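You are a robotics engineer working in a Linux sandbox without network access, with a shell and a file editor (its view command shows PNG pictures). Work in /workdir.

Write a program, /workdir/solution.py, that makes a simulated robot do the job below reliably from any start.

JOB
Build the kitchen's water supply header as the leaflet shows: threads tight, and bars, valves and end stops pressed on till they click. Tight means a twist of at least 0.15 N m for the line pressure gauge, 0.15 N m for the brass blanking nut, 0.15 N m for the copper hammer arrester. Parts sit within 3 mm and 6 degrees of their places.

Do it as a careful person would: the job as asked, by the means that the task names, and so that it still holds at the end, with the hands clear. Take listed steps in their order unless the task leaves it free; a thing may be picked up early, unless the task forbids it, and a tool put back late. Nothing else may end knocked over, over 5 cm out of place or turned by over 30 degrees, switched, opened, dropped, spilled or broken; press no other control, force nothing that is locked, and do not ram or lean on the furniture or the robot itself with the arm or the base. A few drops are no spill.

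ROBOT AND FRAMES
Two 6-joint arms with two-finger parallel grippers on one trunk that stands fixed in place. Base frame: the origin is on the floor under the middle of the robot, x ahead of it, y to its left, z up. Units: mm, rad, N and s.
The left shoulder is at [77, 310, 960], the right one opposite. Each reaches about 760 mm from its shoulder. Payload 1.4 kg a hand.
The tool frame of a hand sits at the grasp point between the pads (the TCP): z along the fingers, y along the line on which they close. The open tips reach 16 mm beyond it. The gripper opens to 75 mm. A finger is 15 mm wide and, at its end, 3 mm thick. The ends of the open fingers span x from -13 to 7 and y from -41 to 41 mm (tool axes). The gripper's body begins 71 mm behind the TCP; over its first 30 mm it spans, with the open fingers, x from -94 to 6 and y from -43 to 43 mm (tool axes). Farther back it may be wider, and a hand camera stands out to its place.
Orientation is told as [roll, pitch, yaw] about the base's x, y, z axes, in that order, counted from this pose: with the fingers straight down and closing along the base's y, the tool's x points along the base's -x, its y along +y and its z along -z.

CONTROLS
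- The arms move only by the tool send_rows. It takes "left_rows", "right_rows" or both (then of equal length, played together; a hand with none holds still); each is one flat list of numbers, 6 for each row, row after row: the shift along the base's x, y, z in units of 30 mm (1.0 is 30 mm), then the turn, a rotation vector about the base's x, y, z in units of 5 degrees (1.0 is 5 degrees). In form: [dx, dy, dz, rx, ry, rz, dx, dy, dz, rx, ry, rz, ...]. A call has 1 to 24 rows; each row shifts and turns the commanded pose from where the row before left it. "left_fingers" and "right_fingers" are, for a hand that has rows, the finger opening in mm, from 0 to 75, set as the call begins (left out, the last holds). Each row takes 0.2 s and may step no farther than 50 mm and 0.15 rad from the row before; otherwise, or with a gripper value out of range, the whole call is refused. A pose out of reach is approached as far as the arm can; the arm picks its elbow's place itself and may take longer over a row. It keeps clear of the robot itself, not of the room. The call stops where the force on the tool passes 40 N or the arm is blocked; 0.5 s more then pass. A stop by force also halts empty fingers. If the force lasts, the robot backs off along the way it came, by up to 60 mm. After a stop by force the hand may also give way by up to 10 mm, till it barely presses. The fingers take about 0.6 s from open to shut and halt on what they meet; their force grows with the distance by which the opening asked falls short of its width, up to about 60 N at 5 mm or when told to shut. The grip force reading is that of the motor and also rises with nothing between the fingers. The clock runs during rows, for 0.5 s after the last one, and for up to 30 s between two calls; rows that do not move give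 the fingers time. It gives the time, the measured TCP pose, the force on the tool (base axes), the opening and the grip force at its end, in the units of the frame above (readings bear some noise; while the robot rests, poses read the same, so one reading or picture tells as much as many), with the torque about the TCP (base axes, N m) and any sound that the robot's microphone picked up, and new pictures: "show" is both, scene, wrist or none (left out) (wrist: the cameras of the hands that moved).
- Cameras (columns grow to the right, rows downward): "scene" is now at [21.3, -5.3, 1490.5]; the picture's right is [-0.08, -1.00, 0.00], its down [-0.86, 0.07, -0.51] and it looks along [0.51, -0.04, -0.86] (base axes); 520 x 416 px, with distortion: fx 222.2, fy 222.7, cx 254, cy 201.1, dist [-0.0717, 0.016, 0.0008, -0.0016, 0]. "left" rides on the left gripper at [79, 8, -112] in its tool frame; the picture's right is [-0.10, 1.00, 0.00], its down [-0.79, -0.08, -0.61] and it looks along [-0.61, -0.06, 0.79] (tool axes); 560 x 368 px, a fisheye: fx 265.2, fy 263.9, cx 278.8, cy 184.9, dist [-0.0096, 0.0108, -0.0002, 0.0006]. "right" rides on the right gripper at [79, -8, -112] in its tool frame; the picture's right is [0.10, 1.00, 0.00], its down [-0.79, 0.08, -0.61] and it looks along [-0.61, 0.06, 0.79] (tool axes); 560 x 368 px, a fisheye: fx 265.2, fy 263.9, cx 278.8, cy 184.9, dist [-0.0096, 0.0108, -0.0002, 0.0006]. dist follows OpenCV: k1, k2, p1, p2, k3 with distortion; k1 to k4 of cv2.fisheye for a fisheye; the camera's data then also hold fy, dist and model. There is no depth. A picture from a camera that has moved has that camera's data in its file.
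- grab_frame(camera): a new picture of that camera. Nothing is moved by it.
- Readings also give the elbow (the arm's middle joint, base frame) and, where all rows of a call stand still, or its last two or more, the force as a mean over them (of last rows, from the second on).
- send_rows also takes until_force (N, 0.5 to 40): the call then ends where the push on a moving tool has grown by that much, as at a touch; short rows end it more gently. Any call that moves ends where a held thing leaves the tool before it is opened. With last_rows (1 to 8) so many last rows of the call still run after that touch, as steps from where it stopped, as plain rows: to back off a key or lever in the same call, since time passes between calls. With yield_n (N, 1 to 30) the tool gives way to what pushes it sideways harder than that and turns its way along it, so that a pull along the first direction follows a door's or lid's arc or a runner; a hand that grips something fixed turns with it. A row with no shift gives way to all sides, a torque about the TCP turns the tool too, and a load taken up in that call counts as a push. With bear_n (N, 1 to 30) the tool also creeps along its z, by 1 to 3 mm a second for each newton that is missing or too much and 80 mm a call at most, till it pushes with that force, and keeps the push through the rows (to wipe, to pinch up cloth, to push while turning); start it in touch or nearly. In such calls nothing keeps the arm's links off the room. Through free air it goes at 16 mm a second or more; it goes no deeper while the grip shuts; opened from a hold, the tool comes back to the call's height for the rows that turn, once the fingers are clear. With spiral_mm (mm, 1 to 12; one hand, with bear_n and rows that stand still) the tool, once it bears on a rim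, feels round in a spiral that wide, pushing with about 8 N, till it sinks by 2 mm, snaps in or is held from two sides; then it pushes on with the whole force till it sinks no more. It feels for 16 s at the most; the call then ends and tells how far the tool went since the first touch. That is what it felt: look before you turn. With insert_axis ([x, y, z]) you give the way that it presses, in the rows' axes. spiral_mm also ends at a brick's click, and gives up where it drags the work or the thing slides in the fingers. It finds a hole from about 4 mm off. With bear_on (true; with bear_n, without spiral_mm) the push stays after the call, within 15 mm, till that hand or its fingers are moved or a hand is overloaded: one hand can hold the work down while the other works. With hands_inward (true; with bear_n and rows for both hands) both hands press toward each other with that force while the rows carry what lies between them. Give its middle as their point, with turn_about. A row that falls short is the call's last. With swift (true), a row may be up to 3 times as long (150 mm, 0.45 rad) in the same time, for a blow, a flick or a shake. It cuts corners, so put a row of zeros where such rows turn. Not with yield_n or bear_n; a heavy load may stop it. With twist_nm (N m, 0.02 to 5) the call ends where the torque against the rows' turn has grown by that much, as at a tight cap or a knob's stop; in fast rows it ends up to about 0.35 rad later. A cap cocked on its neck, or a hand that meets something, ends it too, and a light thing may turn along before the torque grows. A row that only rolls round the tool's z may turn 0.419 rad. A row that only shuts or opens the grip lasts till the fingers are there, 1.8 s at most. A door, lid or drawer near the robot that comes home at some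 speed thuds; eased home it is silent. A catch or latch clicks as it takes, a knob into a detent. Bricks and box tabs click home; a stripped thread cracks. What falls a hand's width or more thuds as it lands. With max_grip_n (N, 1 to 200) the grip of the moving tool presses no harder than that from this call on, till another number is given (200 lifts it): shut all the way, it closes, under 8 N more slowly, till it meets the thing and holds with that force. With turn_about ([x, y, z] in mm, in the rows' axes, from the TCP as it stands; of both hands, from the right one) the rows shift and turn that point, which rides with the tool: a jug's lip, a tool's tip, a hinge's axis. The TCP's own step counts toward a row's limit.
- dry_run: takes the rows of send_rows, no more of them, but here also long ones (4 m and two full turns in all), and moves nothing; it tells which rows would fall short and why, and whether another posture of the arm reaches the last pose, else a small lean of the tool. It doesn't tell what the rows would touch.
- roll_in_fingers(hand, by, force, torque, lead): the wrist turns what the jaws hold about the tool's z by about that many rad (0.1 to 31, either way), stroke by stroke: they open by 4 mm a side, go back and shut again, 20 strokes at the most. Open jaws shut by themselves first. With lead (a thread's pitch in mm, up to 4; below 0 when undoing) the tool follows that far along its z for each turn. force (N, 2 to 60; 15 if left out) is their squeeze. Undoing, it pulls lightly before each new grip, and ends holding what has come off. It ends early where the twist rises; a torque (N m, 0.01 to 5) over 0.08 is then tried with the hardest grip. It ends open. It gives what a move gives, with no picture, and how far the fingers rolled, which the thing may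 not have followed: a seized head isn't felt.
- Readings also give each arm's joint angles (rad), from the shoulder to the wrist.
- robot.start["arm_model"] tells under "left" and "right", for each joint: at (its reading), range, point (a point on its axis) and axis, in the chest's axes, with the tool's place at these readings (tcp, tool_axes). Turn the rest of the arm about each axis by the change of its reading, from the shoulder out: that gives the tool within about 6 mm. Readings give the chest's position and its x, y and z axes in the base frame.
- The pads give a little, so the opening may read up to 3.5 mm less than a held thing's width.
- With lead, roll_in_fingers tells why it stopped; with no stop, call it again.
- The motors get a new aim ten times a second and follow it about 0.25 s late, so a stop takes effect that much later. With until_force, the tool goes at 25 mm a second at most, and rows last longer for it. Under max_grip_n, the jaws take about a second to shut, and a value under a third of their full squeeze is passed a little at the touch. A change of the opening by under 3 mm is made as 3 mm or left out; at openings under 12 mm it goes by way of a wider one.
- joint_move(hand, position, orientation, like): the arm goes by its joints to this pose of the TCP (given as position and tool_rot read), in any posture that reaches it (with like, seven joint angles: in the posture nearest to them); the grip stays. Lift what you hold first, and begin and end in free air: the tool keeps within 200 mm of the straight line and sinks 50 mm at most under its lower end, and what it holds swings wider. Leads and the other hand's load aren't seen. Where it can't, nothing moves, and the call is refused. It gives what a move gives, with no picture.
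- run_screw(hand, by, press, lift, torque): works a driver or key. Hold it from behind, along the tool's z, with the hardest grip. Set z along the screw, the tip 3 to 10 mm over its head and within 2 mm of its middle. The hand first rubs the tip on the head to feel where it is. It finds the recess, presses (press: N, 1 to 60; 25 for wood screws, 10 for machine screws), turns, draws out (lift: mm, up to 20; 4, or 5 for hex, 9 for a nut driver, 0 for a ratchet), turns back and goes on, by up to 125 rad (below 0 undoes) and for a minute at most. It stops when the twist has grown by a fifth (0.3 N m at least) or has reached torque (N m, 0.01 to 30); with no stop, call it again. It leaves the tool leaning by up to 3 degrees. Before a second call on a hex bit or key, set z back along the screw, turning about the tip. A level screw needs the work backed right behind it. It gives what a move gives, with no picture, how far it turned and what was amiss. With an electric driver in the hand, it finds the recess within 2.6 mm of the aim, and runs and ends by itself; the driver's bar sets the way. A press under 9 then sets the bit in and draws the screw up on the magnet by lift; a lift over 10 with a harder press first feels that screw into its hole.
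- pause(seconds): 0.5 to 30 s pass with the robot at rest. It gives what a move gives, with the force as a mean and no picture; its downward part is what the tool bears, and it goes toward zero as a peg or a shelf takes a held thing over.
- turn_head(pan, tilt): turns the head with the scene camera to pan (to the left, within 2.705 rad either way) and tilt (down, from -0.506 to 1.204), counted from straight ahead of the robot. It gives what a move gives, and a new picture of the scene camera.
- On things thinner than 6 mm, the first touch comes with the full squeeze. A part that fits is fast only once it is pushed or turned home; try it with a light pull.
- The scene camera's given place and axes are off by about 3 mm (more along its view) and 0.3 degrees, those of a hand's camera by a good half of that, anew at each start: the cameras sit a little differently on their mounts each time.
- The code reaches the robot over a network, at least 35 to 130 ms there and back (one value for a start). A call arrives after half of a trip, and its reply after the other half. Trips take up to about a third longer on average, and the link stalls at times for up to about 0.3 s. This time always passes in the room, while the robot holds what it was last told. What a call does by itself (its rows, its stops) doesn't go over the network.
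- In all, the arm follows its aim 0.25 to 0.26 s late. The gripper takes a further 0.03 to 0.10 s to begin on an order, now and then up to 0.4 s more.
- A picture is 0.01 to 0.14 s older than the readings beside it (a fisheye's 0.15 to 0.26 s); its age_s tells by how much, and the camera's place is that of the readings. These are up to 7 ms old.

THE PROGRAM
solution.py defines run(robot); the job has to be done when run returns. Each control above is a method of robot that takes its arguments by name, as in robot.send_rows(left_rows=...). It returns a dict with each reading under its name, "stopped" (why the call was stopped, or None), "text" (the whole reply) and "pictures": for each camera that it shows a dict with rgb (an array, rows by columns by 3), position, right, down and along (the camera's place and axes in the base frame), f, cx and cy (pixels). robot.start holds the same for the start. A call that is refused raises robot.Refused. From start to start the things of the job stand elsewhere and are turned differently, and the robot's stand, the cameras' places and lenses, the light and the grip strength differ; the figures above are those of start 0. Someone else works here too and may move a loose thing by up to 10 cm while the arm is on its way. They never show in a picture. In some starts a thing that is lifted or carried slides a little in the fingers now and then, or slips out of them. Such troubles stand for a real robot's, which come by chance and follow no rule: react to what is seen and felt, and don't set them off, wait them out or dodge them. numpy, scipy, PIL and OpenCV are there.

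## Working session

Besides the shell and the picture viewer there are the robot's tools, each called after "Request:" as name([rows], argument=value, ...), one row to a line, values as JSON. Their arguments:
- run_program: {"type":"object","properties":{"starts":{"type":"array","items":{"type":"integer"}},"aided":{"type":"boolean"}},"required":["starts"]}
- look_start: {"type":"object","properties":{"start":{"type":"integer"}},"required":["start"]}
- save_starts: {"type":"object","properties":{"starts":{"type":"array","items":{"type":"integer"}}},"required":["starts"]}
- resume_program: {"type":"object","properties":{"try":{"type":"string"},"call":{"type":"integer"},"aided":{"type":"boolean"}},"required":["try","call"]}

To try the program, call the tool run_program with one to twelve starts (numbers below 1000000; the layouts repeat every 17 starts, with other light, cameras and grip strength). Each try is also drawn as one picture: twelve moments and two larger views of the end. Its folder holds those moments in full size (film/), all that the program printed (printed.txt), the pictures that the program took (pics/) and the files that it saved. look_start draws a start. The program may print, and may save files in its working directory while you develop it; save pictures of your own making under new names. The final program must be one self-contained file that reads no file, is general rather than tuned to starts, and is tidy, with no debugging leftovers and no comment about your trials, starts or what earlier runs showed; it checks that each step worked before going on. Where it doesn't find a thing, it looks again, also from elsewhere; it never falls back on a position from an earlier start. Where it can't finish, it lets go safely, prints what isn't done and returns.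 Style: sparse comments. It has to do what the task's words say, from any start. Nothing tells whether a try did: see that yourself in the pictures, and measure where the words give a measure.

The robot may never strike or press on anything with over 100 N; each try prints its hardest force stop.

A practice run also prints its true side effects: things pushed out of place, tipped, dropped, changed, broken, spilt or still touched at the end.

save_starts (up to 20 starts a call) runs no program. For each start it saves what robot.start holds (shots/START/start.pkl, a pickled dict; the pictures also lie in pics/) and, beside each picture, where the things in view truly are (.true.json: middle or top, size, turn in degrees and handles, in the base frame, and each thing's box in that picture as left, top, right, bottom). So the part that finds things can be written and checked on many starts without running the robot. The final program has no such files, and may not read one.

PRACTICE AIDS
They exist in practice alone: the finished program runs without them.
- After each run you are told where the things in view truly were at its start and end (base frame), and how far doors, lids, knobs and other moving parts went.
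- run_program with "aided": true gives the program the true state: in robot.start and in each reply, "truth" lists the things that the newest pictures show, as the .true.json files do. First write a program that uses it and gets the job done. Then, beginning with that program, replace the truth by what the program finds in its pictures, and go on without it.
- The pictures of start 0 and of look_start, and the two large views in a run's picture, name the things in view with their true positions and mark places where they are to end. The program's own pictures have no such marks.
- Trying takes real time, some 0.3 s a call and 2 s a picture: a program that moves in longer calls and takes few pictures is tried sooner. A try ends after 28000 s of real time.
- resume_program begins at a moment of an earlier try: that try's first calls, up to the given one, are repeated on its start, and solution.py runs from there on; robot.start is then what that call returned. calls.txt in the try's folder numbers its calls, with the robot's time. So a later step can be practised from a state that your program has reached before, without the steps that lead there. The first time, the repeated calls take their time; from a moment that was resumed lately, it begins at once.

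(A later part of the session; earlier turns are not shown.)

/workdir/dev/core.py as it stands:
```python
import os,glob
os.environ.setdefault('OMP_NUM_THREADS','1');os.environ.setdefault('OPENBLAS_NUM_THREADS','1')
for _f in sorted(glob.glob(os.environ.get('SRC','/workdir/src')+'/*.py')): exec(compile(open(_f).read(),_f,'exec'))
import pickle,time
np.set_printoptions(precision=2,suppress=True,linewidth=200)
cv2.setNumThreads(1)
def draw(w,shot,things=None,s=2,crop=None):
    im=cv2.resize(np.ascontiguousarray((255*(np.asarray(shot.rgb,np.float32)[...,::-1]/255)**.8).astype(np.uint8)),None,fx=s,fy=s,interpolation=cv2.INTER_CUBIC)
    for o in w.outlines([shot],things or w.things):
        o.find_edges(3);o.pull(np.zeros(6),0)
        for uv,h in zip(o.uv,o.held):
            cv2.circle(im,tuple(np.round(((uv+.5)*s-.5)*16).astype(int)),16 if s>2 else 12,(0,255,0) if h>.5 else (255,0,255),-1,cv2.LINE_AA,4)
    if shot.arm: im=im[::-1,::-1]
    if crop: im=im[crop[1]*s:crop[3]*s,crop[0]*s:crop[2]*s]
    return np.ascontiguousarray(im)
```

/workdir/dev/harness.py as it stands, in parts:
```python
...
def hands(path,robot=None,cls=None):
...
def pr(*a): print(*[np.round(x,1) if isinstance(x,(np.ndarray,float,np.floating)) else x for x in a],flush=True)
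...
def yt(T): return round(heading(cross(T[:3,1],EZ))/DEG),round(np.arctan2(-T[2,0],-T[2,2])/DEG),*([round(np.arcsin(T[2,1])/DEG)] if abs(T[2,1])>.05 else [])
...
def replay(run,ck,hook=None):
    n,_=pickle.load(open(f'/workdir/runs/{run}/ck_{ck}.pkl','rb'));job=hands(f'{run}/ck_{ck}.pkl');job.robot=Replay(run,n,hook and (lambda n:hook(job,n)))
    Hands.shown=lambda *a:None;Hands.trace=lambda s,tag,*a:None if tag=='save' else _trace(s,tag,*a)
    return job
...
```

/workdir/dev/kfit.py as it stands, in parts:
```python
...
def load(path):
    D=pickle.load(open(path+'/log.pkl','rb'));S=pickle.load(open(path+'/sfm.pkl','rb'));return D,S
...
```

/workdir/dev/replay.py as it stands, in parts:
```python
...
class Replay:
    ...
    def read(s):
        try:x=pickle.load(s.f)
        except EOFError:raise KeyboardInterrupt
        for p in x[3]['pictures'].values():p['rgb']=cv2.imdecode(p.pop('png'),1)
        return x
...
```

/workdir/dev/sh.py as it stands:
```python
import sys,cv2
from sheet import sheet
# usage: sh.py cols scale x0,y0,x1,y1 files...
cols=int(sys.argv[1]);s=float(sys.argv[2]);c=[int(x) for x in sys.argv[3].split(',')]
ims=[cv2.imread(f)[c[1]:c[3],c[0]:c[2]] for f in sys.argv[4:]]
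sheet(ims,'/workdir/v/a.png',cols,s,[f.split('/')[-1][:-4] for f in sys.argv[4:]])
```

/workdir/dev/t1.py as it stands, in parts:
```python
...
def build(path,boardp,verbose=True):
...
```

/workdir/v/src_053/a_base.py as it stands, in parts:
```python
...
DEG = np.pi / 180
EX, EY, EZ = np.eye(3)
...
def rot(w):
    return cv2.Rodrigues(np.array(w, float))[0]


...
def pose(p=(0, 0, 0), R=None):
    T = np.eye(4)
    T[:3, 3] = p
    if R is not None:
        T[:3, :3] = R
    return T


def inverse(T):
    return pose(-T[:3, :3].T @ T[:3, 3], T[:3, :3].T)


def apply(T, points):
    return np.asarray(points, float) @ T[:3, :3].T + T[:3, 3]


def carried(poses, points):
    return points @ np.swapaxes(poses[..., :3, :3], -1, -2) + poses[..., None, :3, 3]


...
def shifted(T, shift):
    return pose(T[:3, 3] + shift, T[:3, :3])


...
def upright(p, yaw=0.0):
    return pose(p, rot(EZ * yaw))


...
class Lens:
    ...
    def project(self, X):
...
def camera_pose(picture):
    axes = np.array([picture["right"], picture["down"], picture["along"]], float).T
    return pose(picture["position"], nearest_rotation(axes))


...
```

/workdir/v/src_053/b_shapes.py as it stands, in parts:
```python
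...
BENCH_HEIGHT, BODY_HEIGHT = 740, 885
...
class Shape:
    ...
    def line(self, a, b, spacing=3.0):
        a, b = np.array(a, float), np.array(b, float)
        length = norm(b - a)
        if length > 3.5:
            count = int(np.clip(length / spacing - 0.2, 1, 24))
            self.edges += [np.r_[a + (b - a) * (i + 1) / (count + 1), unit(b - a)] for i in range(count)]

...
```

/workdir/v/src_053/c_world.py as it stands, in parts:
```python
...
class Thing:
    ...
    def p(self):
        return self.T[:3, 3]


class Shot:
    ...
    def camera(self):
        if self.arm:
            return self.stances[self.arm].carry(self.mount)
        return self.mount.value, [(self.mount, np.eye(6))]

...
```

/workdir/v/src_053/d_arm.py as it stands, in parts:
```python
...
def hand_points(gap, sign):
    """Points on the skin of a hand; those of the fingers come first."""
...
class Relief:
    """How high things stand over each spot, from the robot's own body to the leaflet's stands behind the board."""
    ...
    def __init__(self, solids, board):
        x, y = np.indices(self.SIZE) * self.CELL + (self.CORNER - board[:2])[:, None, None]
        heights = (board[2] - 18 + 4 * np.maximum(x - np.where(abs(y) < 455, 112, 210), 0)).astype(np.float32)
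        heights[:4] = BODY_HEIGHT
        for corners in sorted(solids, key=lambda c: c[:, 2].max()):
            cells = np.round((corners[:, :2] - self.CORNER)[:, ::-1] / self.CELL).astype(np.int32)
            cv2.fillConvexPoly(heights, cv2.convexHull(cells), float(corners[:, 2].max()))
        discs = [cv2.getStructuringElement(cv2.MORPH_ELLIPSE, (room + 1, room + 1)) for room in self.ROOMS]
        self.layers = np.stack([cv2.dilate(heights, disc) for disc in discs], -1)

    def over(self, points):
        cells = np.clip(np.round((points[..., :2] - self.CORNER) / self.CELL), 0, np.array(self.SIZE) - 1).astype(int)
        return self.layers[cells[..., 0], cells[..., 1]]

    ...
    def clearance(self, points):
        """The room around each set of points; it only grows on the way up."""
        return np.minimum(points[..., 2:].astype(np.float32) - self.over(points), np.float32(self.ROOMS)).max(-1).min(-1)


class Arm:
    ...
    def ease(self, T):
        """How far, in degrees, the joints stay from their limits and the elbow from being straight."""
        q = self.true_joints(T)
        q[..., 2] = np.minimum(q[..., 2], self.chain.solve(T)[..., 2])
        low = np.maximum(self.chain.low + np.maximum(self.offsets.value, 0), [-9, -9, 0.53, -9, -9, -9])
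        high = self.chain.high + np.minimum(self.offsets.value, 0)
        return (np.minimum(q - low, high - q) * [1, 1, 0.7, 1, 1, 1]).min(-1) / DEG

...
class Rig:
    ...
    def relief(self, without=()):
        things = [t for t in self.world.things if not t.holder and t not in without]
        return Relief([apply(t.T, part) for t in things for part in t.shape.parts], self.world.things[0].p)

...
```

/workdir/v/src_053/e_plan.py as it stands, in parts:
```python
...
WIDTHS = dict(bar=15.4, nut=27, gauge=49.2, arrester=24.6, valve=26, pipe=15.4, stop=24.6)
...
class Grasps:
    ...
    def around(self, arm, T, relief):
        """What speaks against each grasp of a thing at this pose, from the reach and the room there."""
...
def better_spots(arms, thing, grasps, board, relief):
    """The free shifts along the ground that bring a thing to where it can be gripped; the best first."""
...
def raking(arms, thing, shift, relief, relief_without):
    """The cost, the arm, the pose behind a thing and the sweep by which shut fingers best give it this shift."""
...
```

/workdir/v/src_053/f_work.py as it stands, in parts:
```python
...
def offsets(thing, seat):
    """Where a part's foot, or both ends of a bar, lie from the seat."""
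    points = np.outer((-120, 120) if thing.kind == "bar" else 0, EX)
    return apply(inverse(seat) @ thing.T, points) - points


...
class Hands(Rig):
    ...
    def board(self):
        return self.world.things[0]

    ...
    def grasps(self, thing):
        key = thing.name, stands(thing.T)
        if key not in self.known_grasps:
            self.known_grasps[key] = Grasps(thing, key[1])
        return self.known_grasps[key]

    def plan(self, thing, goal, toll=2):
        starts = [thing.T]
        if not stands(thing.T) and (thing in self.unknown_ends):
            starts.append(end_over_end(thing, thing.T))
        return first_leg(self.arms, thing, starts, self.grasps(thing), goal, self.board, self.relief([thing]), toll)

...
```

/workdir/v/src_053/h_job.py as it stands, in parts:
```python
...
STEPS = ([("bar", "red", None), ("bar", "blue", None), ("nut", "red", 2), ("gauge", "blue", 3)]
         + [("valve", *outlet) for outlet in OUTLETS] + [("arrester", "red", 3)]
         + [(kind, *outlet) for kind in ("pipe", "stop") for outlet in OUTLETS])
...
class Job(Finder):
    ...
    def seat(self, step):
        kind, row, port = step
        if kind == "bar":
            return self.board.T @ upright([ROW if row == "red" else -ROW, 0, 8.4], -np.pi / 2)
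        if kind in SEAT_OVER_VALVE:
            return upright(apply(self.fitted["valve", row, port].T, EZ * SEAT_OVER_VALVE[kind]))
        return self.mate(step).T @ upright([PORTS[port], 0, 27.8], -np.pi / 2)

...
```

```bash
cd /workdir/dev && cat t59.py; cat > t81.py <<'EOF'
from harness import *
job=hands('050_start235/ck_18.pkl');step=STEPS[-1]
t=[t for t in job.parts if t not in job.fitted.values()][0]
pr(job.board.p,t.shape.middle,BENCH_HEIGHT)
def put(x,y,yaw):
    T=upright(job.board.p+[x,y,-18],yaw*DEG)@pose(EZ*WIDTHS[t.kind]/2,rot(EY*np.pi/2))@pose(-EZ*t.shape.middle[2])
    t.frame.value=T
for x,y,yaw in ((108,201,99),(104,201,99),(100,201,99),(108,215,99),(108,230,90),(112,260,90),(112,300,90)):
    put(x,y,yaw);t0=time.time()
    L=job.plan(t,job.seat(step))
    rel,wo=job.relief(),job.relief([t])
    sp=better_spots(job.arms,t,job.grasps(t),job.board,wo)
    pr(x,y,yaw,'cost',L.cost,'spots',[np.round(s[:2]) for s in sp],[round(raking(job.arms,t,s,rel,wo)[0],1) for s in sp],time.time()-t0)
EOF
python3 t81.py
```

```text
from harness import *
ck,N,out=sys.argv[1],int(sys.argv[2]),sys.argv[3]
job=hands(ck);step=STEPS[len(job.fitted)];kind=step[0]
t=[t for t in job.parts if (t.kind,t.colour)==part_for(step) and t not in job.fitted.values()][0];job.world.things.remove(t)
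R=job.relief();rng=np.random.default_rng(1);B=job.board.p
floor=job.floor();floor=floor[(abs(floor[:,0]-B[0]+50)<165)&(abs(floor[:,1]-B[1]-dict(stop=110,nut=150,gauge=0,arrester=80).get(kind,-110))<290)&(floor[:,2]<B[2]+5)]
on_side=pose(EZ*WIDTHS[kind]/2,rot(EY*np.pi/2))@pose(-EZ*t.shape.middle[2],rot(EZ*np.pi/2))
if kind=='gauge':
    Rr=rot(EY*66*DEG);on_side=pose([*-(Rr@t.shape.middle)[:2],-(t.shape.corners@Rr[2]).min()],Rr)
if kind in('nut','arrester'):on_side=on_side@upright(0,np.pi/6)
im=cv2.cvtColor(np.clip((R.layers[...,0]-735)*1.5,0,255).astype(np.uint8),cv2.COLOR_GRAY2BGR);im=cv2.resize(im,None,fx=2,fy=2,interpolation=0)
res=[];job.world.things.append(t);T0=time.time();job.unknown_ends.discard(t)
while len(res)<N:
    p=floor[rng.integers(len(floor))];T=upright(p,rng.uniform(0,7))@on_side
    P=apply(T,np.vstack([t.shape.corners,t.shape.skin]));P[:,2]=np.maximum(P[:,2],p[2])
    if (R.over(P)[...,0]>P[:,2]+1).any():continue
    if rng.random()<.6 and kind in('pipe','stop'):
        d=unit(cross(T[:3,2],EZ))*rng.choice([-1,1])
        for k in range(60):
            if (R.over(P+d)[...,0]>P[:,2]+1).any() or R.over(P.mean(0)+d)[0]<p[2]-3 or p[0]<B[0]-220:break
            P=P+d;T=shifted(T,d);p=p+d
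    t.frame.value=T;G=job.grasps(t)
    c=min((G.base+G.around(a,T,R)).min() for a in job.arms)
    full_=job.plan(t,job.seat(step)).cost if c<np.inf else c
    k=0 if full_<30 else 1 if full_<np.inf else 3
    def px(p):return tuple(map(int,((p[:2]-R.CORNER))[::-1]))
    if k==3:
        R2=job.relief()
        for s in better_spots(job.arms,t,G,job.board,R):
            if raking(job.arms,t,s,R2,R)[0]<np.inf:k=2;cv2.line(im,px(p),px(p+s),(255,140,0),1);break
        if c<np.inf:k=4
    res.append(k);d=T[:3,2]*t.shape.middle[2]*.8
    col=[(0,255,0),(0,255,255),(255,140,0),(0,0,255),(255,0,255)][k]
    cv2.line(im,px(p-d),px(p+d),col,2);cv2.circle(im,px(p+d),4,col,-1)
print(ck,kind,np.bincount(res,minlength=5),round(time.time()-T0))
im=im[100:560,280:1380][::-1,::-1].copy();cv2.putText(im,kind,(5,450),0,1,(255,255,255),2);cv2.imwrite(out,im)
[586.2  52.6 757.2] [ 0.  0. 13.] 740
108 201 99 cost 24.0 spots [array([-115.,    0.]), array([-60.,   0.]), array([-57., -19.]), array([-25.,   0.]), array([-57.,  19.]), array([-24.,   8.]), array([-20.,  15.]), array([-24.,  -8.]), array([-20., -15.])] [np.float64(inf), np.float64(inf), np.float64(inf), np.float64(inf), np.float64(inf), np.float64(inf), np.float64(inf), np.float64(inf), np.float64(inf)] 4.5
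104 201 99 cost 14.4 spots [array([-115.,    0.]), array([-60.,   0.]), array([-57., -19.]), array([-25.,   0.]), array([-57.,  19.]), array([-24.,   8.]), array([-20.,  15.]), array([ 0., 25.]), array([-24.,  -8.]), array([-20., -15.]), array([-15., -20.])] [np.float64(inf), np.float64(inf), np.float64(inf), np.float64(inf), np.float64(inf), np.float64(inf), np.float64(inf), np.float64(inf), np.float64(inf), np.float64(inf), np.float64(inf)] 4.6
100 201 99 cost 13.2 spots [array([-115.,    0.]), array([-60.,   0.]), array([-25.,   0.]), array([-57., -19.]), array([-57.,  19.]), array([-24.,   8.]), array([-20.,  15.]), array([-24.,  -8.]), array([-20., -15.]), array([-15., -20.])] [np.float64(inf), np.float64(inf), np.float64(inf), np.float64(inf), np.float64(inf), np.float64(inf), np.float64(inf), np.float64(inf), np.float64(inf), np.float64(inf)] 4.4
108 215 99 cost 24.0 spots [array([-115.,    0.]), array([-109.,  -36.]), array([-57., -19.]), array([-60.,   0.]), array([-20., -15.]), array([-25.,   0.]), array([-49., -35.]), array([-24.,  -8.])] [np.float64(inf), np.float64(inf), np.float64(inf), np.float64(inf), np.float64(inf), np.float64(inf), np.float64(inf), np.float64(inf)] 4.1
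108 230 90 cost 16.5 spots [array([-35., -49.]), array([-15., -20.])] [np.float64(inf), np.float64(inf)] 2.9
112 260 90 cost inf spots [] [] 2.5
112 300 90 cost inf spots [] [] 2.5
```

```bash
cd /workdir/dev && python3 sh.py 2 3.2 130,10,370,150 ../runs/054_start422/pics/{1148,1152,1154,1186}_left.png
```

```text
(no output)
```

View /workdir/v/a.png

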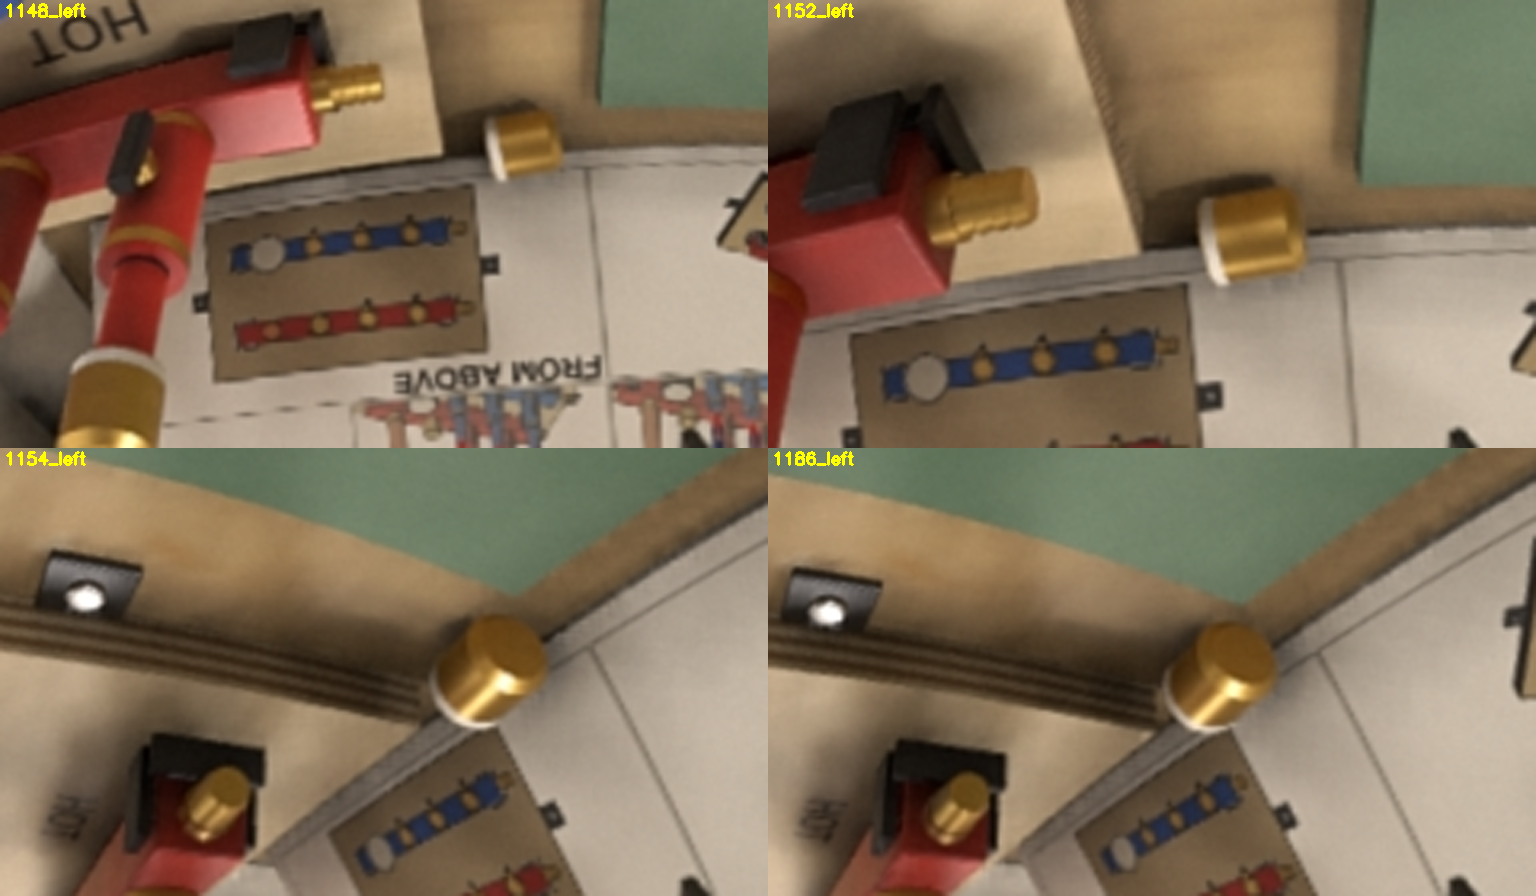

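```bash
cd /workdir/dev && cat > t82.py <<'EOF'
from harness import *
for ck in ('050_start235','046_start218','044_start201'):
  job=hands(ck+'/ck_18.pkl');step=STEPS[-1]
  t=[t for t in job.parts if t not in job.fitted.values()][0]
  pr(ck,job.board.p,job.left.offsets.value/DEG)
  def put(x,y,yaw):
    T=upright(job.board.p+[x,y,-18],yaw*DEG)@pose(EZ*WIDTHS[t.kind]/2,rot(EY*np.pi/2))@pose(-EZ*t.shape.middle[2])
    t.frame.value=T
  for x,y,yaw in ((108,201,99),(110,201,99),(112,201,99),(112,260,90),(108,260,90),(108,330,90)):
    put(x,y,yaw);G=job.grasps(t);rel=job.relief([t]);a=job.left
    tools=t.T@G.poses
    tilt, lean = np.arccos(np.clip(-tools[..., 2, 2], -1, 1)), abs(tools[..., 2, 1])
    able=(tilt<76*DEG)&(lean<.45)&np.isfinite(G.base)
    W=np.broadcast_to(G.widths[:,None],able.shape)[able];tl=tools[able];base=G.base[able]
    e0,e1=a.ease(tl),a.ease(pose(EZ*35)@tl)+2;e=np.minimum(e0,e1)
    room=np.zeros(len(tl))
    for w in set(W):room[W==w]=a.room(tl[W==w],rel,hand_points(w+7,a.sign))
    ok=e>1;i=np.flatnonzero(ok)[room[ok].argmax()]
    P=carried(tl[i],hand_points(W[i]+7,a.sign));c=np.array([rel.clearance(p[None]) for p in P]);k=c.argmin()
    pr(x,y,yaw,'best room',room[i],'ease',e[i],yt(tl[i]),'w',W[i],'base',base[i],'limit pt',hand_points(W[i]+7,a.sign)[k],P[k]-job.board.p,c[k],'cost',(G.base+G.around(a,t.T,rel)).min())
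EOF
python3 t82.py; sed -n 1,140p ../src/a_base.py
```

```text
050_start235 [586.2  52.6 757.2] [ 0.1  0.1  0.3 -0.4 -0.2  3.8]
108 201 99 best room 1.2 ease 27.7 (9, 50) w 25.9 base 7.0 limit pt [ -4.  -16.4  16. ] [114.1 185.3  -1.5] 1.2 cost 18.7
110 201 99 best room 0.0 ease 27.1 (9, 50) w 25.9 base 7.0 limit pt [  1.5 -19.4  16. ] [113.  181.8  -5.7] 0.0 cost inf
112 201 99 best room -3.1 ease 35.5 (9, 60) w 25.9 base 13.0 limit pt [  84.  -10. -118.] [-41.2 166.6  -3. ] -3.1 cost inf
112 260 90 best room 0.0 ease 28.7 (0, 50) w 25.9 base 7.0 limit pt [-4.  16.4 16. ] [115.5 276.4  -1.5] 0.0 cost inf
108 260 90 best room 2.0 ease 30.0 (0, 50) w 25.9 base 7.0 limit pt [-4.  16.4 16. ] [111.5 276.4  -1.5] 2.0 cost 11.2
108 330 90 best room 2.0 ease 13.4 (0, 40) w 25.9 base 7.0 limit pt [-4.  16.4 16. ] [112.2 346.4  -2.2] 2.0 cost 11.3
046_start218 [584.6  48.7 757.2] [ 0.2  0.1  0.4 -0.5 -0.2  3.9]
108 201 99 best room 1.8 ease 27.3 (9, 50) w 25.9 base 13.0 limit pt [ -4.  -16.4  16. ] [115.9 185.6   5.4] 1.8 cost 18.1
110 201 99 best room 0.0 ease 26.6 (9, 50) w 25.9 base 13.0 limit pt [  1.5 -16.4  16. ] [114.4 185.    1.2] 0.0 cost inf
112 201 99 best room -6.2 ease 25.9 (9, 50) w 25.9 base 13.0 limit pt [ -4.  -16.4  16. ] [119.9 185.6   5.4] -6.2 cost inf
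112 260 90 best room 0.0 ease 28.8 (0, 50) w 25.9 base 7.0 limit pt [-4.  16.4 16. ] [115.5 276.4  -1.5] 0.0 cost inf
108 260 90 best room 2.4 ease 30.1 (0, 50) w 25.9 base 7.0 limit pt [ 7.  16.4 10. ] [ 99.9 276.4  -6.1] 2.4 cost 10.0
108 330 90 best room 2.0 ease 13.6 (0, 40) w 25.9 base 7.0 limit pt [-94.   16.4 -50. ] [138.7 346.4 106.2] 2.0 cost 11.3
044_start201 [584.2  49.5 757.5] [ 0.5  0.   0.4 -0.5 -0.1  4.1]
108 201 99 best room 1.5 ease 28.2 (9, 50) w 25.9 base 7.0 limit pt [ -4.  -16.4  16. ] [114.1 185.3  -1.5] 1.5 cost 14.5
110 201 99 best room 0.0 ease 27.6 (9, 50) w 25.9 base 7.0 limit pt [  1.5 -19.4  16. ] [113.  181.8  -5.7] 0.0 cost inf
112 201 99 best room -6.5 ease 26.9 (9, 50) w 25.9 base 7.0 limit pt [ -4.  -16.4  16. ] [118.1 185.3  -1.5] -6.5 cost inf
112 260 90 best room 0.0 ease 29.4 (0, 50) w 25.9 base 7.0 limit pt [-4.  16.4 16. ] [115.5 276.4  -1.5] 0.0 cost inf
108 260 90 best room 2.0 ease 30.6 (0, 50) w 25.9 base 7.0 limit pt [-4.  16.4 16. ] [111.5 276.4  -1.5] 2.0 cost 11.2
108 330 90 best room 2.0 ease 14.6 (0, 40) w 25.9 base 7.0 limit pt [ 7.  16.4 16. ] [103.8 346.4  -9.2] 2.0 cost 11.2
import copy
import itertools

import cv2
import numpy as np
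from numpy.linalg import norm
from scipy.spatial import ConvexHull
from scipy.spatial.transform import Rotation

DEG = np.pi / 180
EX, EY, EZ = np.eye(3)
FINGERS_DOWN = np.diag([-1.0, 1.0, -1.0])


# ---------------------------------------------------------------- geometry

def unit(v):
    v = np.asarray(v, float)
    return v / (norm(v, axis=-1, keepdims=True) + 1e-12)


def cross(a, b):
    a, b = np.asarray(a, float), np.asarray(b, float)
    return a[..., [1, 2, 0]] * b[..., [2, 0, 1]] - a[..., [2, 0, 1]] * b[..., [1, 2, 0]]


def skew(v):
    return np.array([[0, -v[2], v[1]], [v[2], 0, -v[0]], [-v[1], v[0], 0.0]])


def rot(w):
    return cv2.Rodrigues(np.array(w, float))[0]


def rotvec(R):
    return Rotation.from_matrix(R).as_rotvec()


def pose(p=(0, 0, 0), R=None):
    T = np.eye(4)
    T[:3, 3] = p
    if R is not None:
        T[:3, :3] = R
    return T


def inverse(T):
    return pose(-T[:3, :3].T @ T[:3, 3], T[:3, :3].T)


def apply(T, points):
    return np.asarray(points, float) @ T[:3, :3].T + T[:3, 3]


def carried(poses, points):
    return points @ np.swapaxes(poses[..., :3, :3], -1, -2) + poses[..., None, :3, 3]


def nudged(T, step):
    return pose(T[:3, 3] + step[:3], rot(step[3:]) @ T[:3, :3])


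def shifted(T, shift):
    return pose(T[:3, 3] + shift, T[:3, :3])


def difference(A, B):
    return np.r_[A[:3, 3] - B[:3, 3], rotvec(A[:3, :3] @ B[:3, :3].T)]


def lever(arm):
    """Carries a small shift and turn over to a point that lies `arm` away."""
    M = np.eye(6)
    M[:3, 3:] = -skew(arm)
    return M


def both(R):
    return np.kron(np.eye(2), R)


def upright(p, yaw=0.0):
    return pose(p, rot(EZ * yaw))


def heading(v):
    return np.arctan2(v[1], v[0])


def wrap(angle, period=2 * np.pi):
    return (angle + period / 2) % period - period / 2


def angle_between(a, b):
    return np.arctan2(norm(cross(a, b)), np.dot(a, b))


def turn_onto(a, b):
    return rot(unit(cross(a, b)) * angle_between(a, b))


def tool_pose(p, yaw, tilt):
    return pose(p, rot(EZ * yaw) @ rot(-EY * tilt) @ FINGERS_DOWN)


def nearest_rotation(M):
    u, _, v = np.linalg.svd(np.array(M, float))
    return u @ v


class Lens:
    def __init__(self, picture):
        self.f = np.array([picture["f"], picture.get("fy", picture["f"])])
        self.c = np.array([picture["cx"], picture["cy"]])
        self.k = np.r_[picture.get("dist", []), np.zeros(5)]
        self.fisheye = picture.get("model") == "fisheye"

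    def project(self, X):
        k = self.k
        if self.fisheye:
            r = np.hypot(X[..., 0], X[..., 1]) + 1e-9
            t = np.arctan2(r, X[..., 2])
            s = t * t
            t = t * (1 + s * (k[0] + s * (k[1] + s * (k[2] + s * k[3]))))
            return X[..., :2] * (t / r)[..., None] * self.f + self.c
        z = np.maximum(X[..., 2], 1e-3)
        x, y = np.clip(X[..., 0] / z, -2, 2), np.clip(X[..., 1] / z, -2, 2)
        s = x * x + y * y
        g = 1 + s * (k[0] + s * (k[1] + s * k[4]))
        return np.stack([x * g + 2 * k[2] * x * y + k[3] * (s + 2 * x * x),
                         y * g + 2 * k[3] * x * y + k[2] * (s + 2 * y * y)], -1) * self.f + self.c

    def rays(self, uv):
        m = (uv - self.c) / self.f
        for _ in range(8):
            if self.fisheye:
                t = norm(m, axis=-1, keepdims=True) + 1e-9
                X = np.concatenate([m * np.sin(t) / t, np.cos(t)], -1)
            else:
                X = np.concatenate([m, np.ones_like(m[..., :1])], -1)
```

```bash
cd /workdir/dev && cat > t83.py <<'EOF'
from harness import *
import contextlib
def collect(run):
    job=replay(run,'14');Hands.trace=lambda *a:None;S=[]
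    def shown(s,shot,things):
        if shot.arm.side=='left':S.append((shot.rgb,shot.lens,shot.camera()[0].copy(),s.board.p.copy()))
        if len(S)>=16:raise KeyboardInterrupt
    Hands.shown=shown
    try:
        with contextlib.redirect_stdout(io.StringIO()):job.build()
    except (KeyboardInterrupt,AssertionError,EOFError):pass
    return S
for run in sys.argv[1:]:
    S=collect(run);pickle.dump(S,open(f'/tmp/S_{run}.pkl','wb'));print(run,len(S),flush=True)
EOF
(python3 t83.py 050_start235 050_start225 050_start226 050_start227 & python3 t83.py 050_start217 050_start230 050_start233 050_start244; wait)
cat > t84.py <<'EOF'
from harness import *
import glob
def rect(s,x0,slope):
    rgb,lens,C,B=s
    z,y=np.mgrid[130:8:-1.0,430:100:-1.0]
    P=B+np.stack([x0+z*slope,y,z-18],-1)
    uv=lens.project(apply(inverse(C),P)).astype(np.float32)
    g=cv2.remap(cv2.cvtColor(rgb,cv2.COLOR_RGB2GRAY).astype(np.float32),uv[...,0],uv[...,1],cv2.INTER_LINEAR)
    m=cv2.erode((cv2.GaussianBlur(g,(0,0),5)>75).astype(np.uint8),np.ones((15,15)))
    g=np.log(g+10);return (cv2.GaussianBlur(g,(0,0),1.5)-cv2.GaussianBlur(g,(0,0),5))*m
for f in sorted(glob.glob('/tmp/S_*.pkl')):
    S=pickle.load(open(f,'rb'));keep=[]
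    for s in S:
        if all(norm(s[2][:3,3]-k[2][:3,3])>45 for k in keep):keep.append(s)
    R={}
    for xm in np.arange(122,170,2):
        for sl in (.1,.15,.2,.25,.3,.35,.4):
            I=np.array([rect(s,xm-70*sl,sl) for s in keep]);R[xm,sl]=((I.sum(0)**2).sum()-(I**2).sum())/(I**2).sum()
    (xm,sl)=max(R,key=R.get);print(f,len(keep),S[0][3],'x at z=70',xm,'slope',sl,'foot',xm-70*sl,round(R[xm,sl],2),flush=True)
EOF
python3 t84.py
```

```text
050_start235 16
050_start217 16
050_start230 16
050_start225 12
050_start233 16
050_start226 16
050_start244 16
050_start227 16
/tmp/S_050_start217.pkl 6 [540.34  46.99 757.24] x at z=70 164 slope 0.4 foot 136.0 2.46
/tmp/S_050_start225.pkl 6 [542.38 -45.81 757.41] x at z=70 156 slope 0.4 foot 128.0 1.97
/tmp/S_050_start226.pkl 8 [538.47 101.91 757.22] x at z=70 160 slope 0.4 foot 132.0 2.93
/tmp/S_050_start227.pkl 6 [587.2   -1.7  757.32] x at z=70 160 slope 0.4 foot 132.0 1.76
/tmp/S_050_start230.pkl 7 [589.86  50.95 757.19] x at z=70 160 slope 0.4 foot 132.0 2.1
/tmp/S_050_start233.pkl 9 [589.39  -2.38 757.22] x at z=70 160 slope 0.4 foot 132.0 2.66
/tmp/S_050_start235.pkl 7 [586.13  52.46 757.21] x at z=70 160 slope 0.4 foot 132.0 1.86
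/tmp/S_050_start244.pkl 4 [584.82   2.16 757.46] x at z=70 160 slope 0.4 foot 132.0 1.05
```

```bash
cd /workdir/dev && sed -i 's/np.arange(122,170,2)/np.arange(148,175,1)/; s/(.1,.15,.2,.25,.3,.35,.4)/(.3,.34,.36,.38,.4,.42,.44,.47,.5,.55,.6)/' t84.py && cat >> t84.py <<'EOF'
    def colour(s,P):
        uv=s[1].project(apply(inverse(s[2]),s[3]+P)).astype(np.float32);return cv2.remap(s[0][...,::-1],uv[...,0],uv[...,1],cv2.INTER_CUBIC)
    ims=globals().setdefault('ims',[])
    x,y=np.mgrid[150:90:-.25,330:230:-.25]
    def sc(s):
        X=apply(inverse(s[2]),s[3]+[125,270,-18]);uv=s[1].project(X)
        return norm(X)+1e3*(not(100<uv[0]<460 and 15<uv[1]<140))
    s=min(S,key=sc);im=np.ascontiguousarray(colour(s,np.stack([x,y,0*x-17.3],-1)))
    for v in (110,120,130,140):cv2.line(im,(0,(150-v)*4),(25,(150-v)*4),(0,0,255),1);cv2.putText(im,str(v),(27,(150-v)*4+4),0,.4,(0,0,255))
    cv2.putText(im,f[-7:-4]+' '+str(np.round(s[2][:3,3]-s[3])),(60,230),0,.5,(0,255,255));ims.append(im)
cv2.imwrite('/workdir/v/a.png',np.vstack([np.hstack(ims[:4]),np.hstack(ims[4:])]))
EOF
python3 t84.py
```

```text
/tmp/S_050_start217.pkl 6 [540.34  46.99 757.24] x at z=70 158 slope 0.6 foot 116.0 3.63
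/tmp/S_050_start225.pkl 6 [542.38 -45.81 757.41] x at z=70 156 slope 0.55 foot 117.5 2.3
/tmp/S_050_start226.pkl 8 [538.47 101.91 757.22] x at z=70 156 slope 0.55 foot 117.5 3.88
/tmp/S_050_start227.pkl 6 [587.2   -1.7  757.32] x at z=70 153 slope 0.6 foot 111.0 2.54
/tmp/S_050_start230.pkl 7 [589.86  50.95 757.19] x at z=70 151 slope 0.6 foot 109.0 2.87
/tmp/S_050_start233.pkl 9 [589.39  -2.38 757.22] x at z=70 152 slope 0.55 foot 113.5 4.0
/tmp/S_050_start235.pkl 7 [586.13  52.46 757.21] x at z=70 157 slope 0.6 foot 115.0 2.07
/tmp/S_050_start244.pkl 4 [584.82   2.16 757.46] x at z=70 151 slope 0.6 foot 109.0 1.31
```

View /workdir/v/a.png

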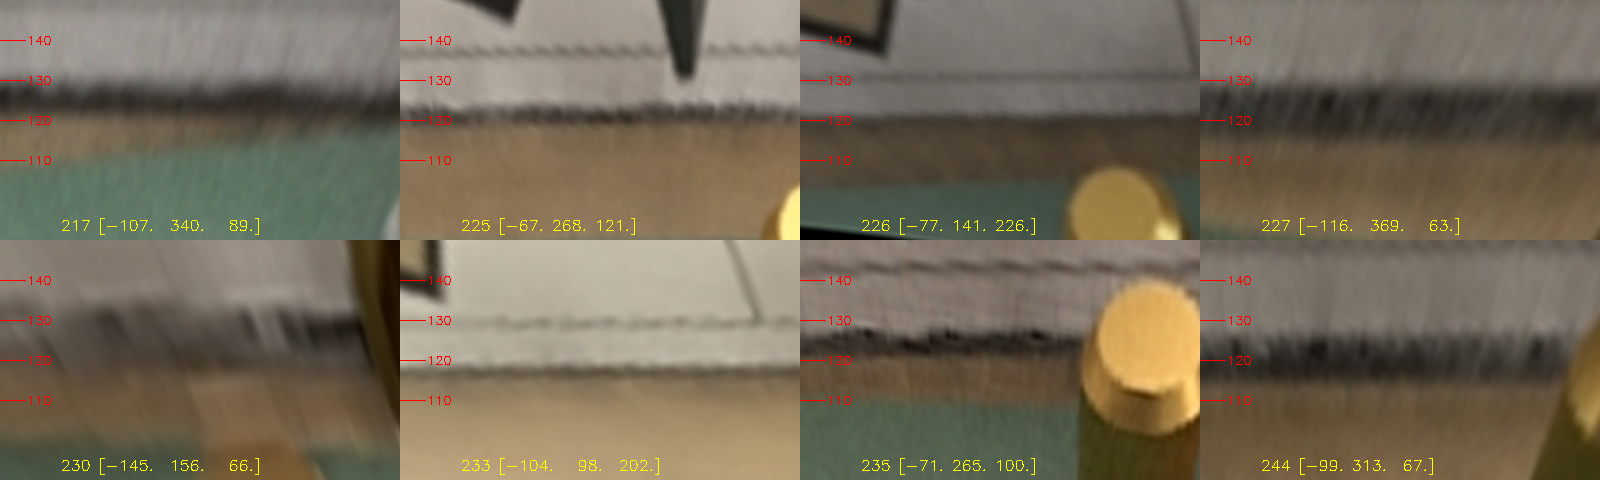

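```bash
cd /workdir/dev && sed "s/replay(run,'14')/replay(run,'09')/; s/shot.arm.side=='left'/shot.arm.side=='right'/; s/len(S)>=16/len(S)>=24/; s#/tmp/S_#/tmp/R_#" t83.py > t85.py && (python3 t85.py 050_start235 050_start225 050_start226 & python3 t85.py 050_start217 050_start230 050_start233; wait)
cat > t86.py <<'EOF'
from harness import *
import glob
ims=[]
for f in sorted(glob.glob('/tmp/R_*.pkl')):
    S=pickle.load(open(f,'rb'))
    def colour(s,P):
        uv=s[1].project(apply(inverse(s[2]),s[3]+P)).astype(np.float32);return cv2.remap(s[0][...,::-1],uv[...,0],uv[...,1],cv2.INTER_CUBIC)
    x,y=np.mgrid[300:80:-.75,60:-440:-.75]
    def sc(s):
        X=apply(inverse(s[2]),s[3]+np.array([[125,-70,-18],[125,-330,-18]]));uv=s[1].project(X)
        return -s[2][2,3]+1e3*sum(not(40<u<520 and 15<v<170) for u,v in uv)
    s=min(S,key=sc);im=np.ascontiguousarray(colour(s,np.stack([x,y,0*x-16],-1)))
    for v in (100,120,140,160,200,260):r=int((300-v)/.75);cv2.line(im,(0,r),(25,r),(0,0,255),1);cv2.line(im,(320,r),(335,r),(0,0,255),1);cv2.putText(im,str(v),(27,r+4),0,.4,(0,0,255))
    for v in (0,-100,-200,-300,-400):c=int((60-v)/.75);cv2.line(im,(c,280),(c,293),(0,0,255),1)
    cv2.putText(im,f[-7:-4]+' '+str(np.round(s[2][:3,3]-s[3])),(60,20),0,.5,(0,255,255));ims.append(im)
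cv2.imwrite('/workdir/v/a.png',np.vstack([np.hstack(ims[i:i+2]) for i in (0,2,4)]))
EOF
python3 t86.py
```

```text
050_start235 12
050_start217 16
050_start225 24
050_start226 10
050_start230 12
050_start233 18
```

View /workdir/v/a.png

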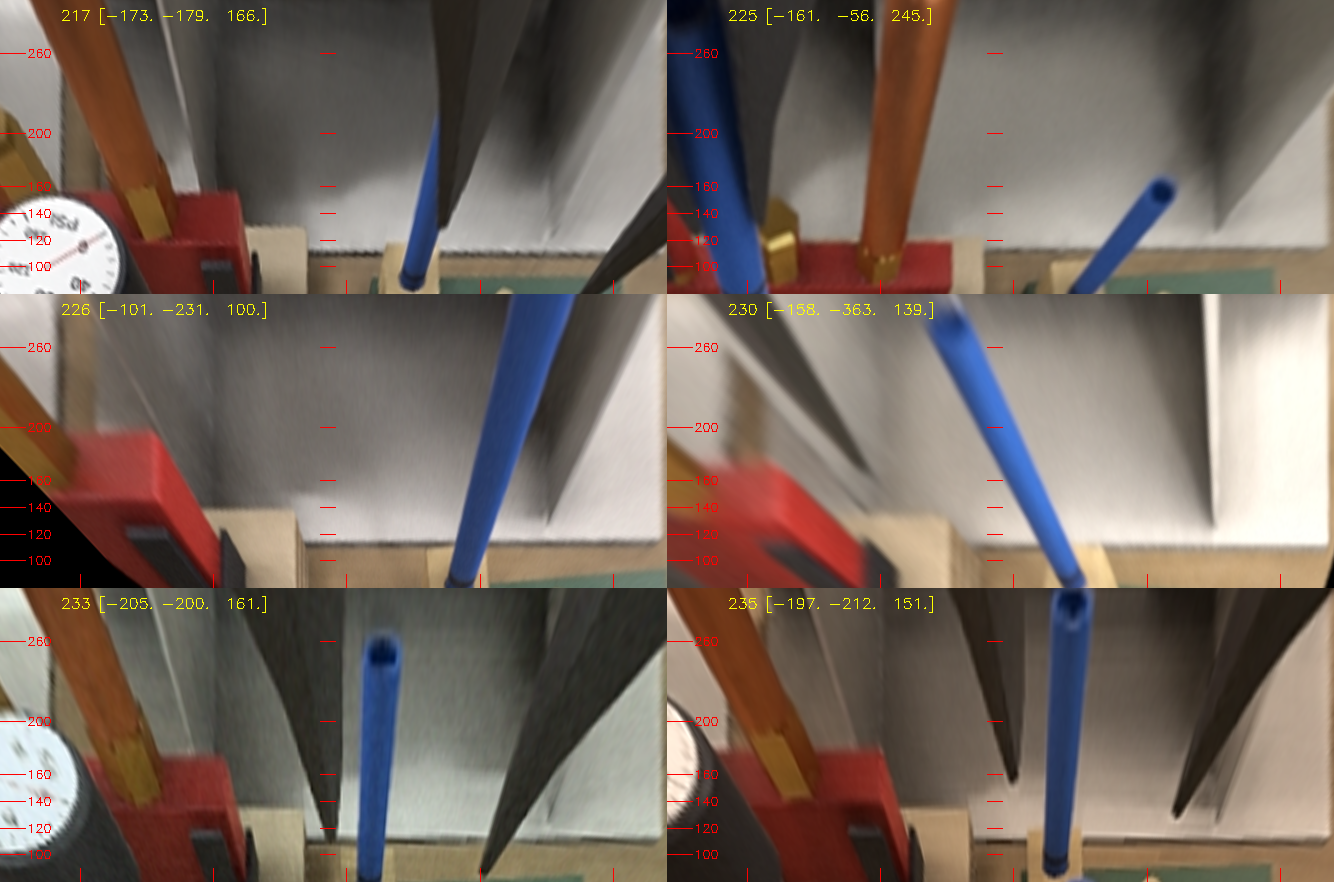

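```bash
cd /workdir && for v in A B; do rm -rf /tmp/src$v; cp -r src /tmp/src$v; done
python3 - <<'EOF'
old="        heights = (board[2] - 18 + 4 * np.maximum(x - np.where(abs(y) < 455, 112, 210), 0)).astype(np.float32)\n"
A="""        behind = np.maximum(x - np.where(abs(y) < 455, 112, 210), 0)
        heights = (board[2] - 18 + behind * np.where(behind < 24, 1.7, 4)).astype(np.float32)
"""
B="""        behind = np.maximum(x - np.where(abs(y) < 455, 112, 210), 0)
        h = behind * np.where((behind < 24) | (y > 0) & (y < 455), 1.7, 4)
        h = np.where((y < -110) & (y > -337) & (behind < 50), np.minimum(behind, 3), h)
        heights = (board[2] - 18 + h).astype(np.float32)
"""
for v,n in(('A',A),('B',B)):
    f=f'/tmp/src{v}/d_arm.py';s=open(f).read();assert old in s;open(f,'w').write(s.replace(old,n))
EOF
cd dev && cat > t87.py <<'EOF'
from harness import *
# parts lying along the back of the bench: can they be taken or raked?
for run in ('050_start235','050_start217','050_start227'):
  for ck in ('14','09','04'):
    job=hands(f'{run}/ck_{ck}.pkl');step=STEPS[len(job.fitted)];kind=step[0]
    if kind=='stop':job=hands(f'{run}/ck_17.pkl');step=STEPS[len(job.fitted)]
    C=[t for t in job.parts if t.kind==kind and t not in job.fitted.values() and t in job.world.things]
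    t=max(C,key=lambda t:t.p[0]);job.world.things.remove(t)
    solids=[apply(o.T,p) for o in job.world.things for p in o.shape.parts];B=job.board.p
    real=Relief(solids,B+[200,0,0]);R=job.relief();job.world.things.append(t);job.unknown_ends.discard(t)
    on_side=pose(EZ*WIDTHS[kind]/2,rot(EY*np.pi/2))@pose(-EZ*t.shape.middle[2],rot(EZ*np.pi/2))
    rng=np.random.default_rng(2);res=[]
    for _ in range(3000):
        y=rng.uniform(175,330)*(1 if kind=='stop' else -1);yaw=rng.choice([90,-90])+rng.normal()*25
        T=upright(B+[100,y,-17.3],yaw*DEG)@on_side;P=apply(T,np.vstack([t.shape.corners,t.shape.skin]))-B+[0,0,17.3]
        gap=(rng.uniform(113,119)+.577*P[:,2]-P[:,0]).min() if y>0 else (112-P[P[:,2]<3,0]).min()+rng.uniform(-3,3)
        T=shifted(T,EX*gap);P=apply(T,np.vstack([t.shape.corners,t.shape.skin]))
        if (real.over(P)[...,0]>P[:,2]+1.5).any():continue
        t.frame.value=T;G=job.grasps(t);c=min((G.base+G.around(a,T,R)).min() for a in job.arms);k=0 if c<np.inf else 2
        if k:
            R2=job.relief()
            if any(raking(job.arms,t,s,R2,R)[0]<np.inf for s in better_spots(job.arms,t,G,job.board,R)[:5]):k=1
        res.append(k)
        if len(res)==14:break
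    print(run[-3:],kind,'take/rake/no',np.bincount(res,minlength=3),end=' | ',flush=True)
  print()
EOF
(python3 t87.py > /tmp/o0.txt; SRC=/tmp/srcB python3 t87.py > /tmp/oB.txt) & SRC=/tmp/srcA python3 t87.py > /tmp/oA.txt; wait; tail /tmp/o0.txt /tmp/oA.txt /tmp/oB.txt
```

```text
==> /tmp/o0.txt <==
235 stop take/rake/no [6 0 8] | 235 pipe take/rake/no [ 0  0 14] | 235 valve take/rake/no [ 2  0 12] | 
217 stop take/rake/no [ 4  0 10] | 217 pipe take/rake/no [ 0  0 14] | 217 valve take/rake/no [ 3  0 11] | 
227 stop take/rake/no [ 2  1 11] | 227 pipe take/rake/no [ 0  0 14] | 227 valve take/rake/no [4 1 9] | 

==> /tmp/oA.txt <==
235 stop take/rake/no [10  0  4] | 235 pipe take/rake/no [ 0  0 14] | 235 valve take/rake/no [ 2  2 10] | 
217 stop take/rake/no [11  0  3] | 217 pipe take/rake/no [ 0  0 14] | 217 valve take/rake/no [ 3  0 11] | 
227 stop take/rake/no [12  0  2] | 227 pipe take/rake/no [ 0  0 14] | 227 valve take/rake/no [4 1 9] | 

==> /tmp/oB.txt <==
235 stop take/rake/no [12  0  2] | 235 pipe take/rake/no [ 0  0 14] | 235 valve take/rake/no [ 2 12  0] | 
217 stop take/rake/no [13  0  1] | 217 pipe take/rake/no [ 0  0 14] | 217 valve take/rake/no [10  3  1] | 
227 stop take/rake/no [12  0  2] | 227 pipe take/rake/no [ 0  0 14] | 227 valve take/rake/no [ 4 10  0] | 
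```

```bash
cd /workdir/dev && cat > t88.py <<'EOF'
from harness import *
import json
ims=[]
for run in ('050_start235','050_start225'):
    job=hands(run+'/ck_stock.pkl');B=job.board.p.copy();B[2]=740
    f=open(f'/workdir/runs/{run}/calls.pkl','rb')
    while True:
        n,name,kw,d=pickle.load(f)
        if name=='turn_head':break
    p=d['pictures']['scene'];p['rgb']=cv2.imdecode(p.pop('png'),1)
    views=[(p['rgb'],Lens(p),camera_pose(p),B)]
    S=pickle.load(open(f'/tmp/R_{run}.pkl','rb'))+pickle.load(open(f'/tmp/S_{run}.pkl','rb'))
    L=float(sys.argv[1]);XF=float(sys.argv[2]);H=L*.866;D=L*.5
    def sc(s):
        X=apply(inverse(s[2]),B+np.array([[XF-D,-10,H],[XF-D,-200,H]]));uv=s[1].project(X)
        return sum(not(30<u<530 and 15<v<330 and (abs(u-280)>90 or v<170)) for u,v in uv)+s[2][2,3]/1e4
    views+=sorted(S,key=sc)[:1]
    lines=[((115,12,0),(115+D,12,H)),((115+D,12,H),(115+D,437,H)),((115+D,437,H),(115,437,0)),((115,12,0),(115,437,0)),
           ((XF,-10,0),(XF-D,-10,H)),((XF-D,-10,H),(XF-D,-436,H)),((XF-D,-436,H),(XF,-436,0)),((112,-10,2),(112,-436,2)),((112,-436,2),(XF,-436,2))]
    lines+=[((125,y,2),(XF-.5*L*.7,y,H*.7)) for y in (-95,-352)]
    row=[]
    for i,(rgb,lens,C,_) in enumerate(views):
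        s=3 if i==0 else 1.5;im=cv2.resize(np.ascontiguousarray(rgb[...,::-1]),None,fx=s,fy=s,interpolation=cv2.INTER_CUBIC)
        for a,b in lines:
            for uv in lens.project(apply(inverse(C),B+np.linspace(a,b,16))):cv2.circle(im,tuple(np.round((uv+.5)*s-.5).astype(int)),2,(0,0,255),-1)
        row.append(im[30:582,250:1190] if i==0 else im[::-1,::-1])
    ims.append(np.hstack(row))
cv2.imwrite('/workdir/v/a.png',np.vstack(ims))
EOF
python3 t88.py 300 335
```

```text
(no output)
```

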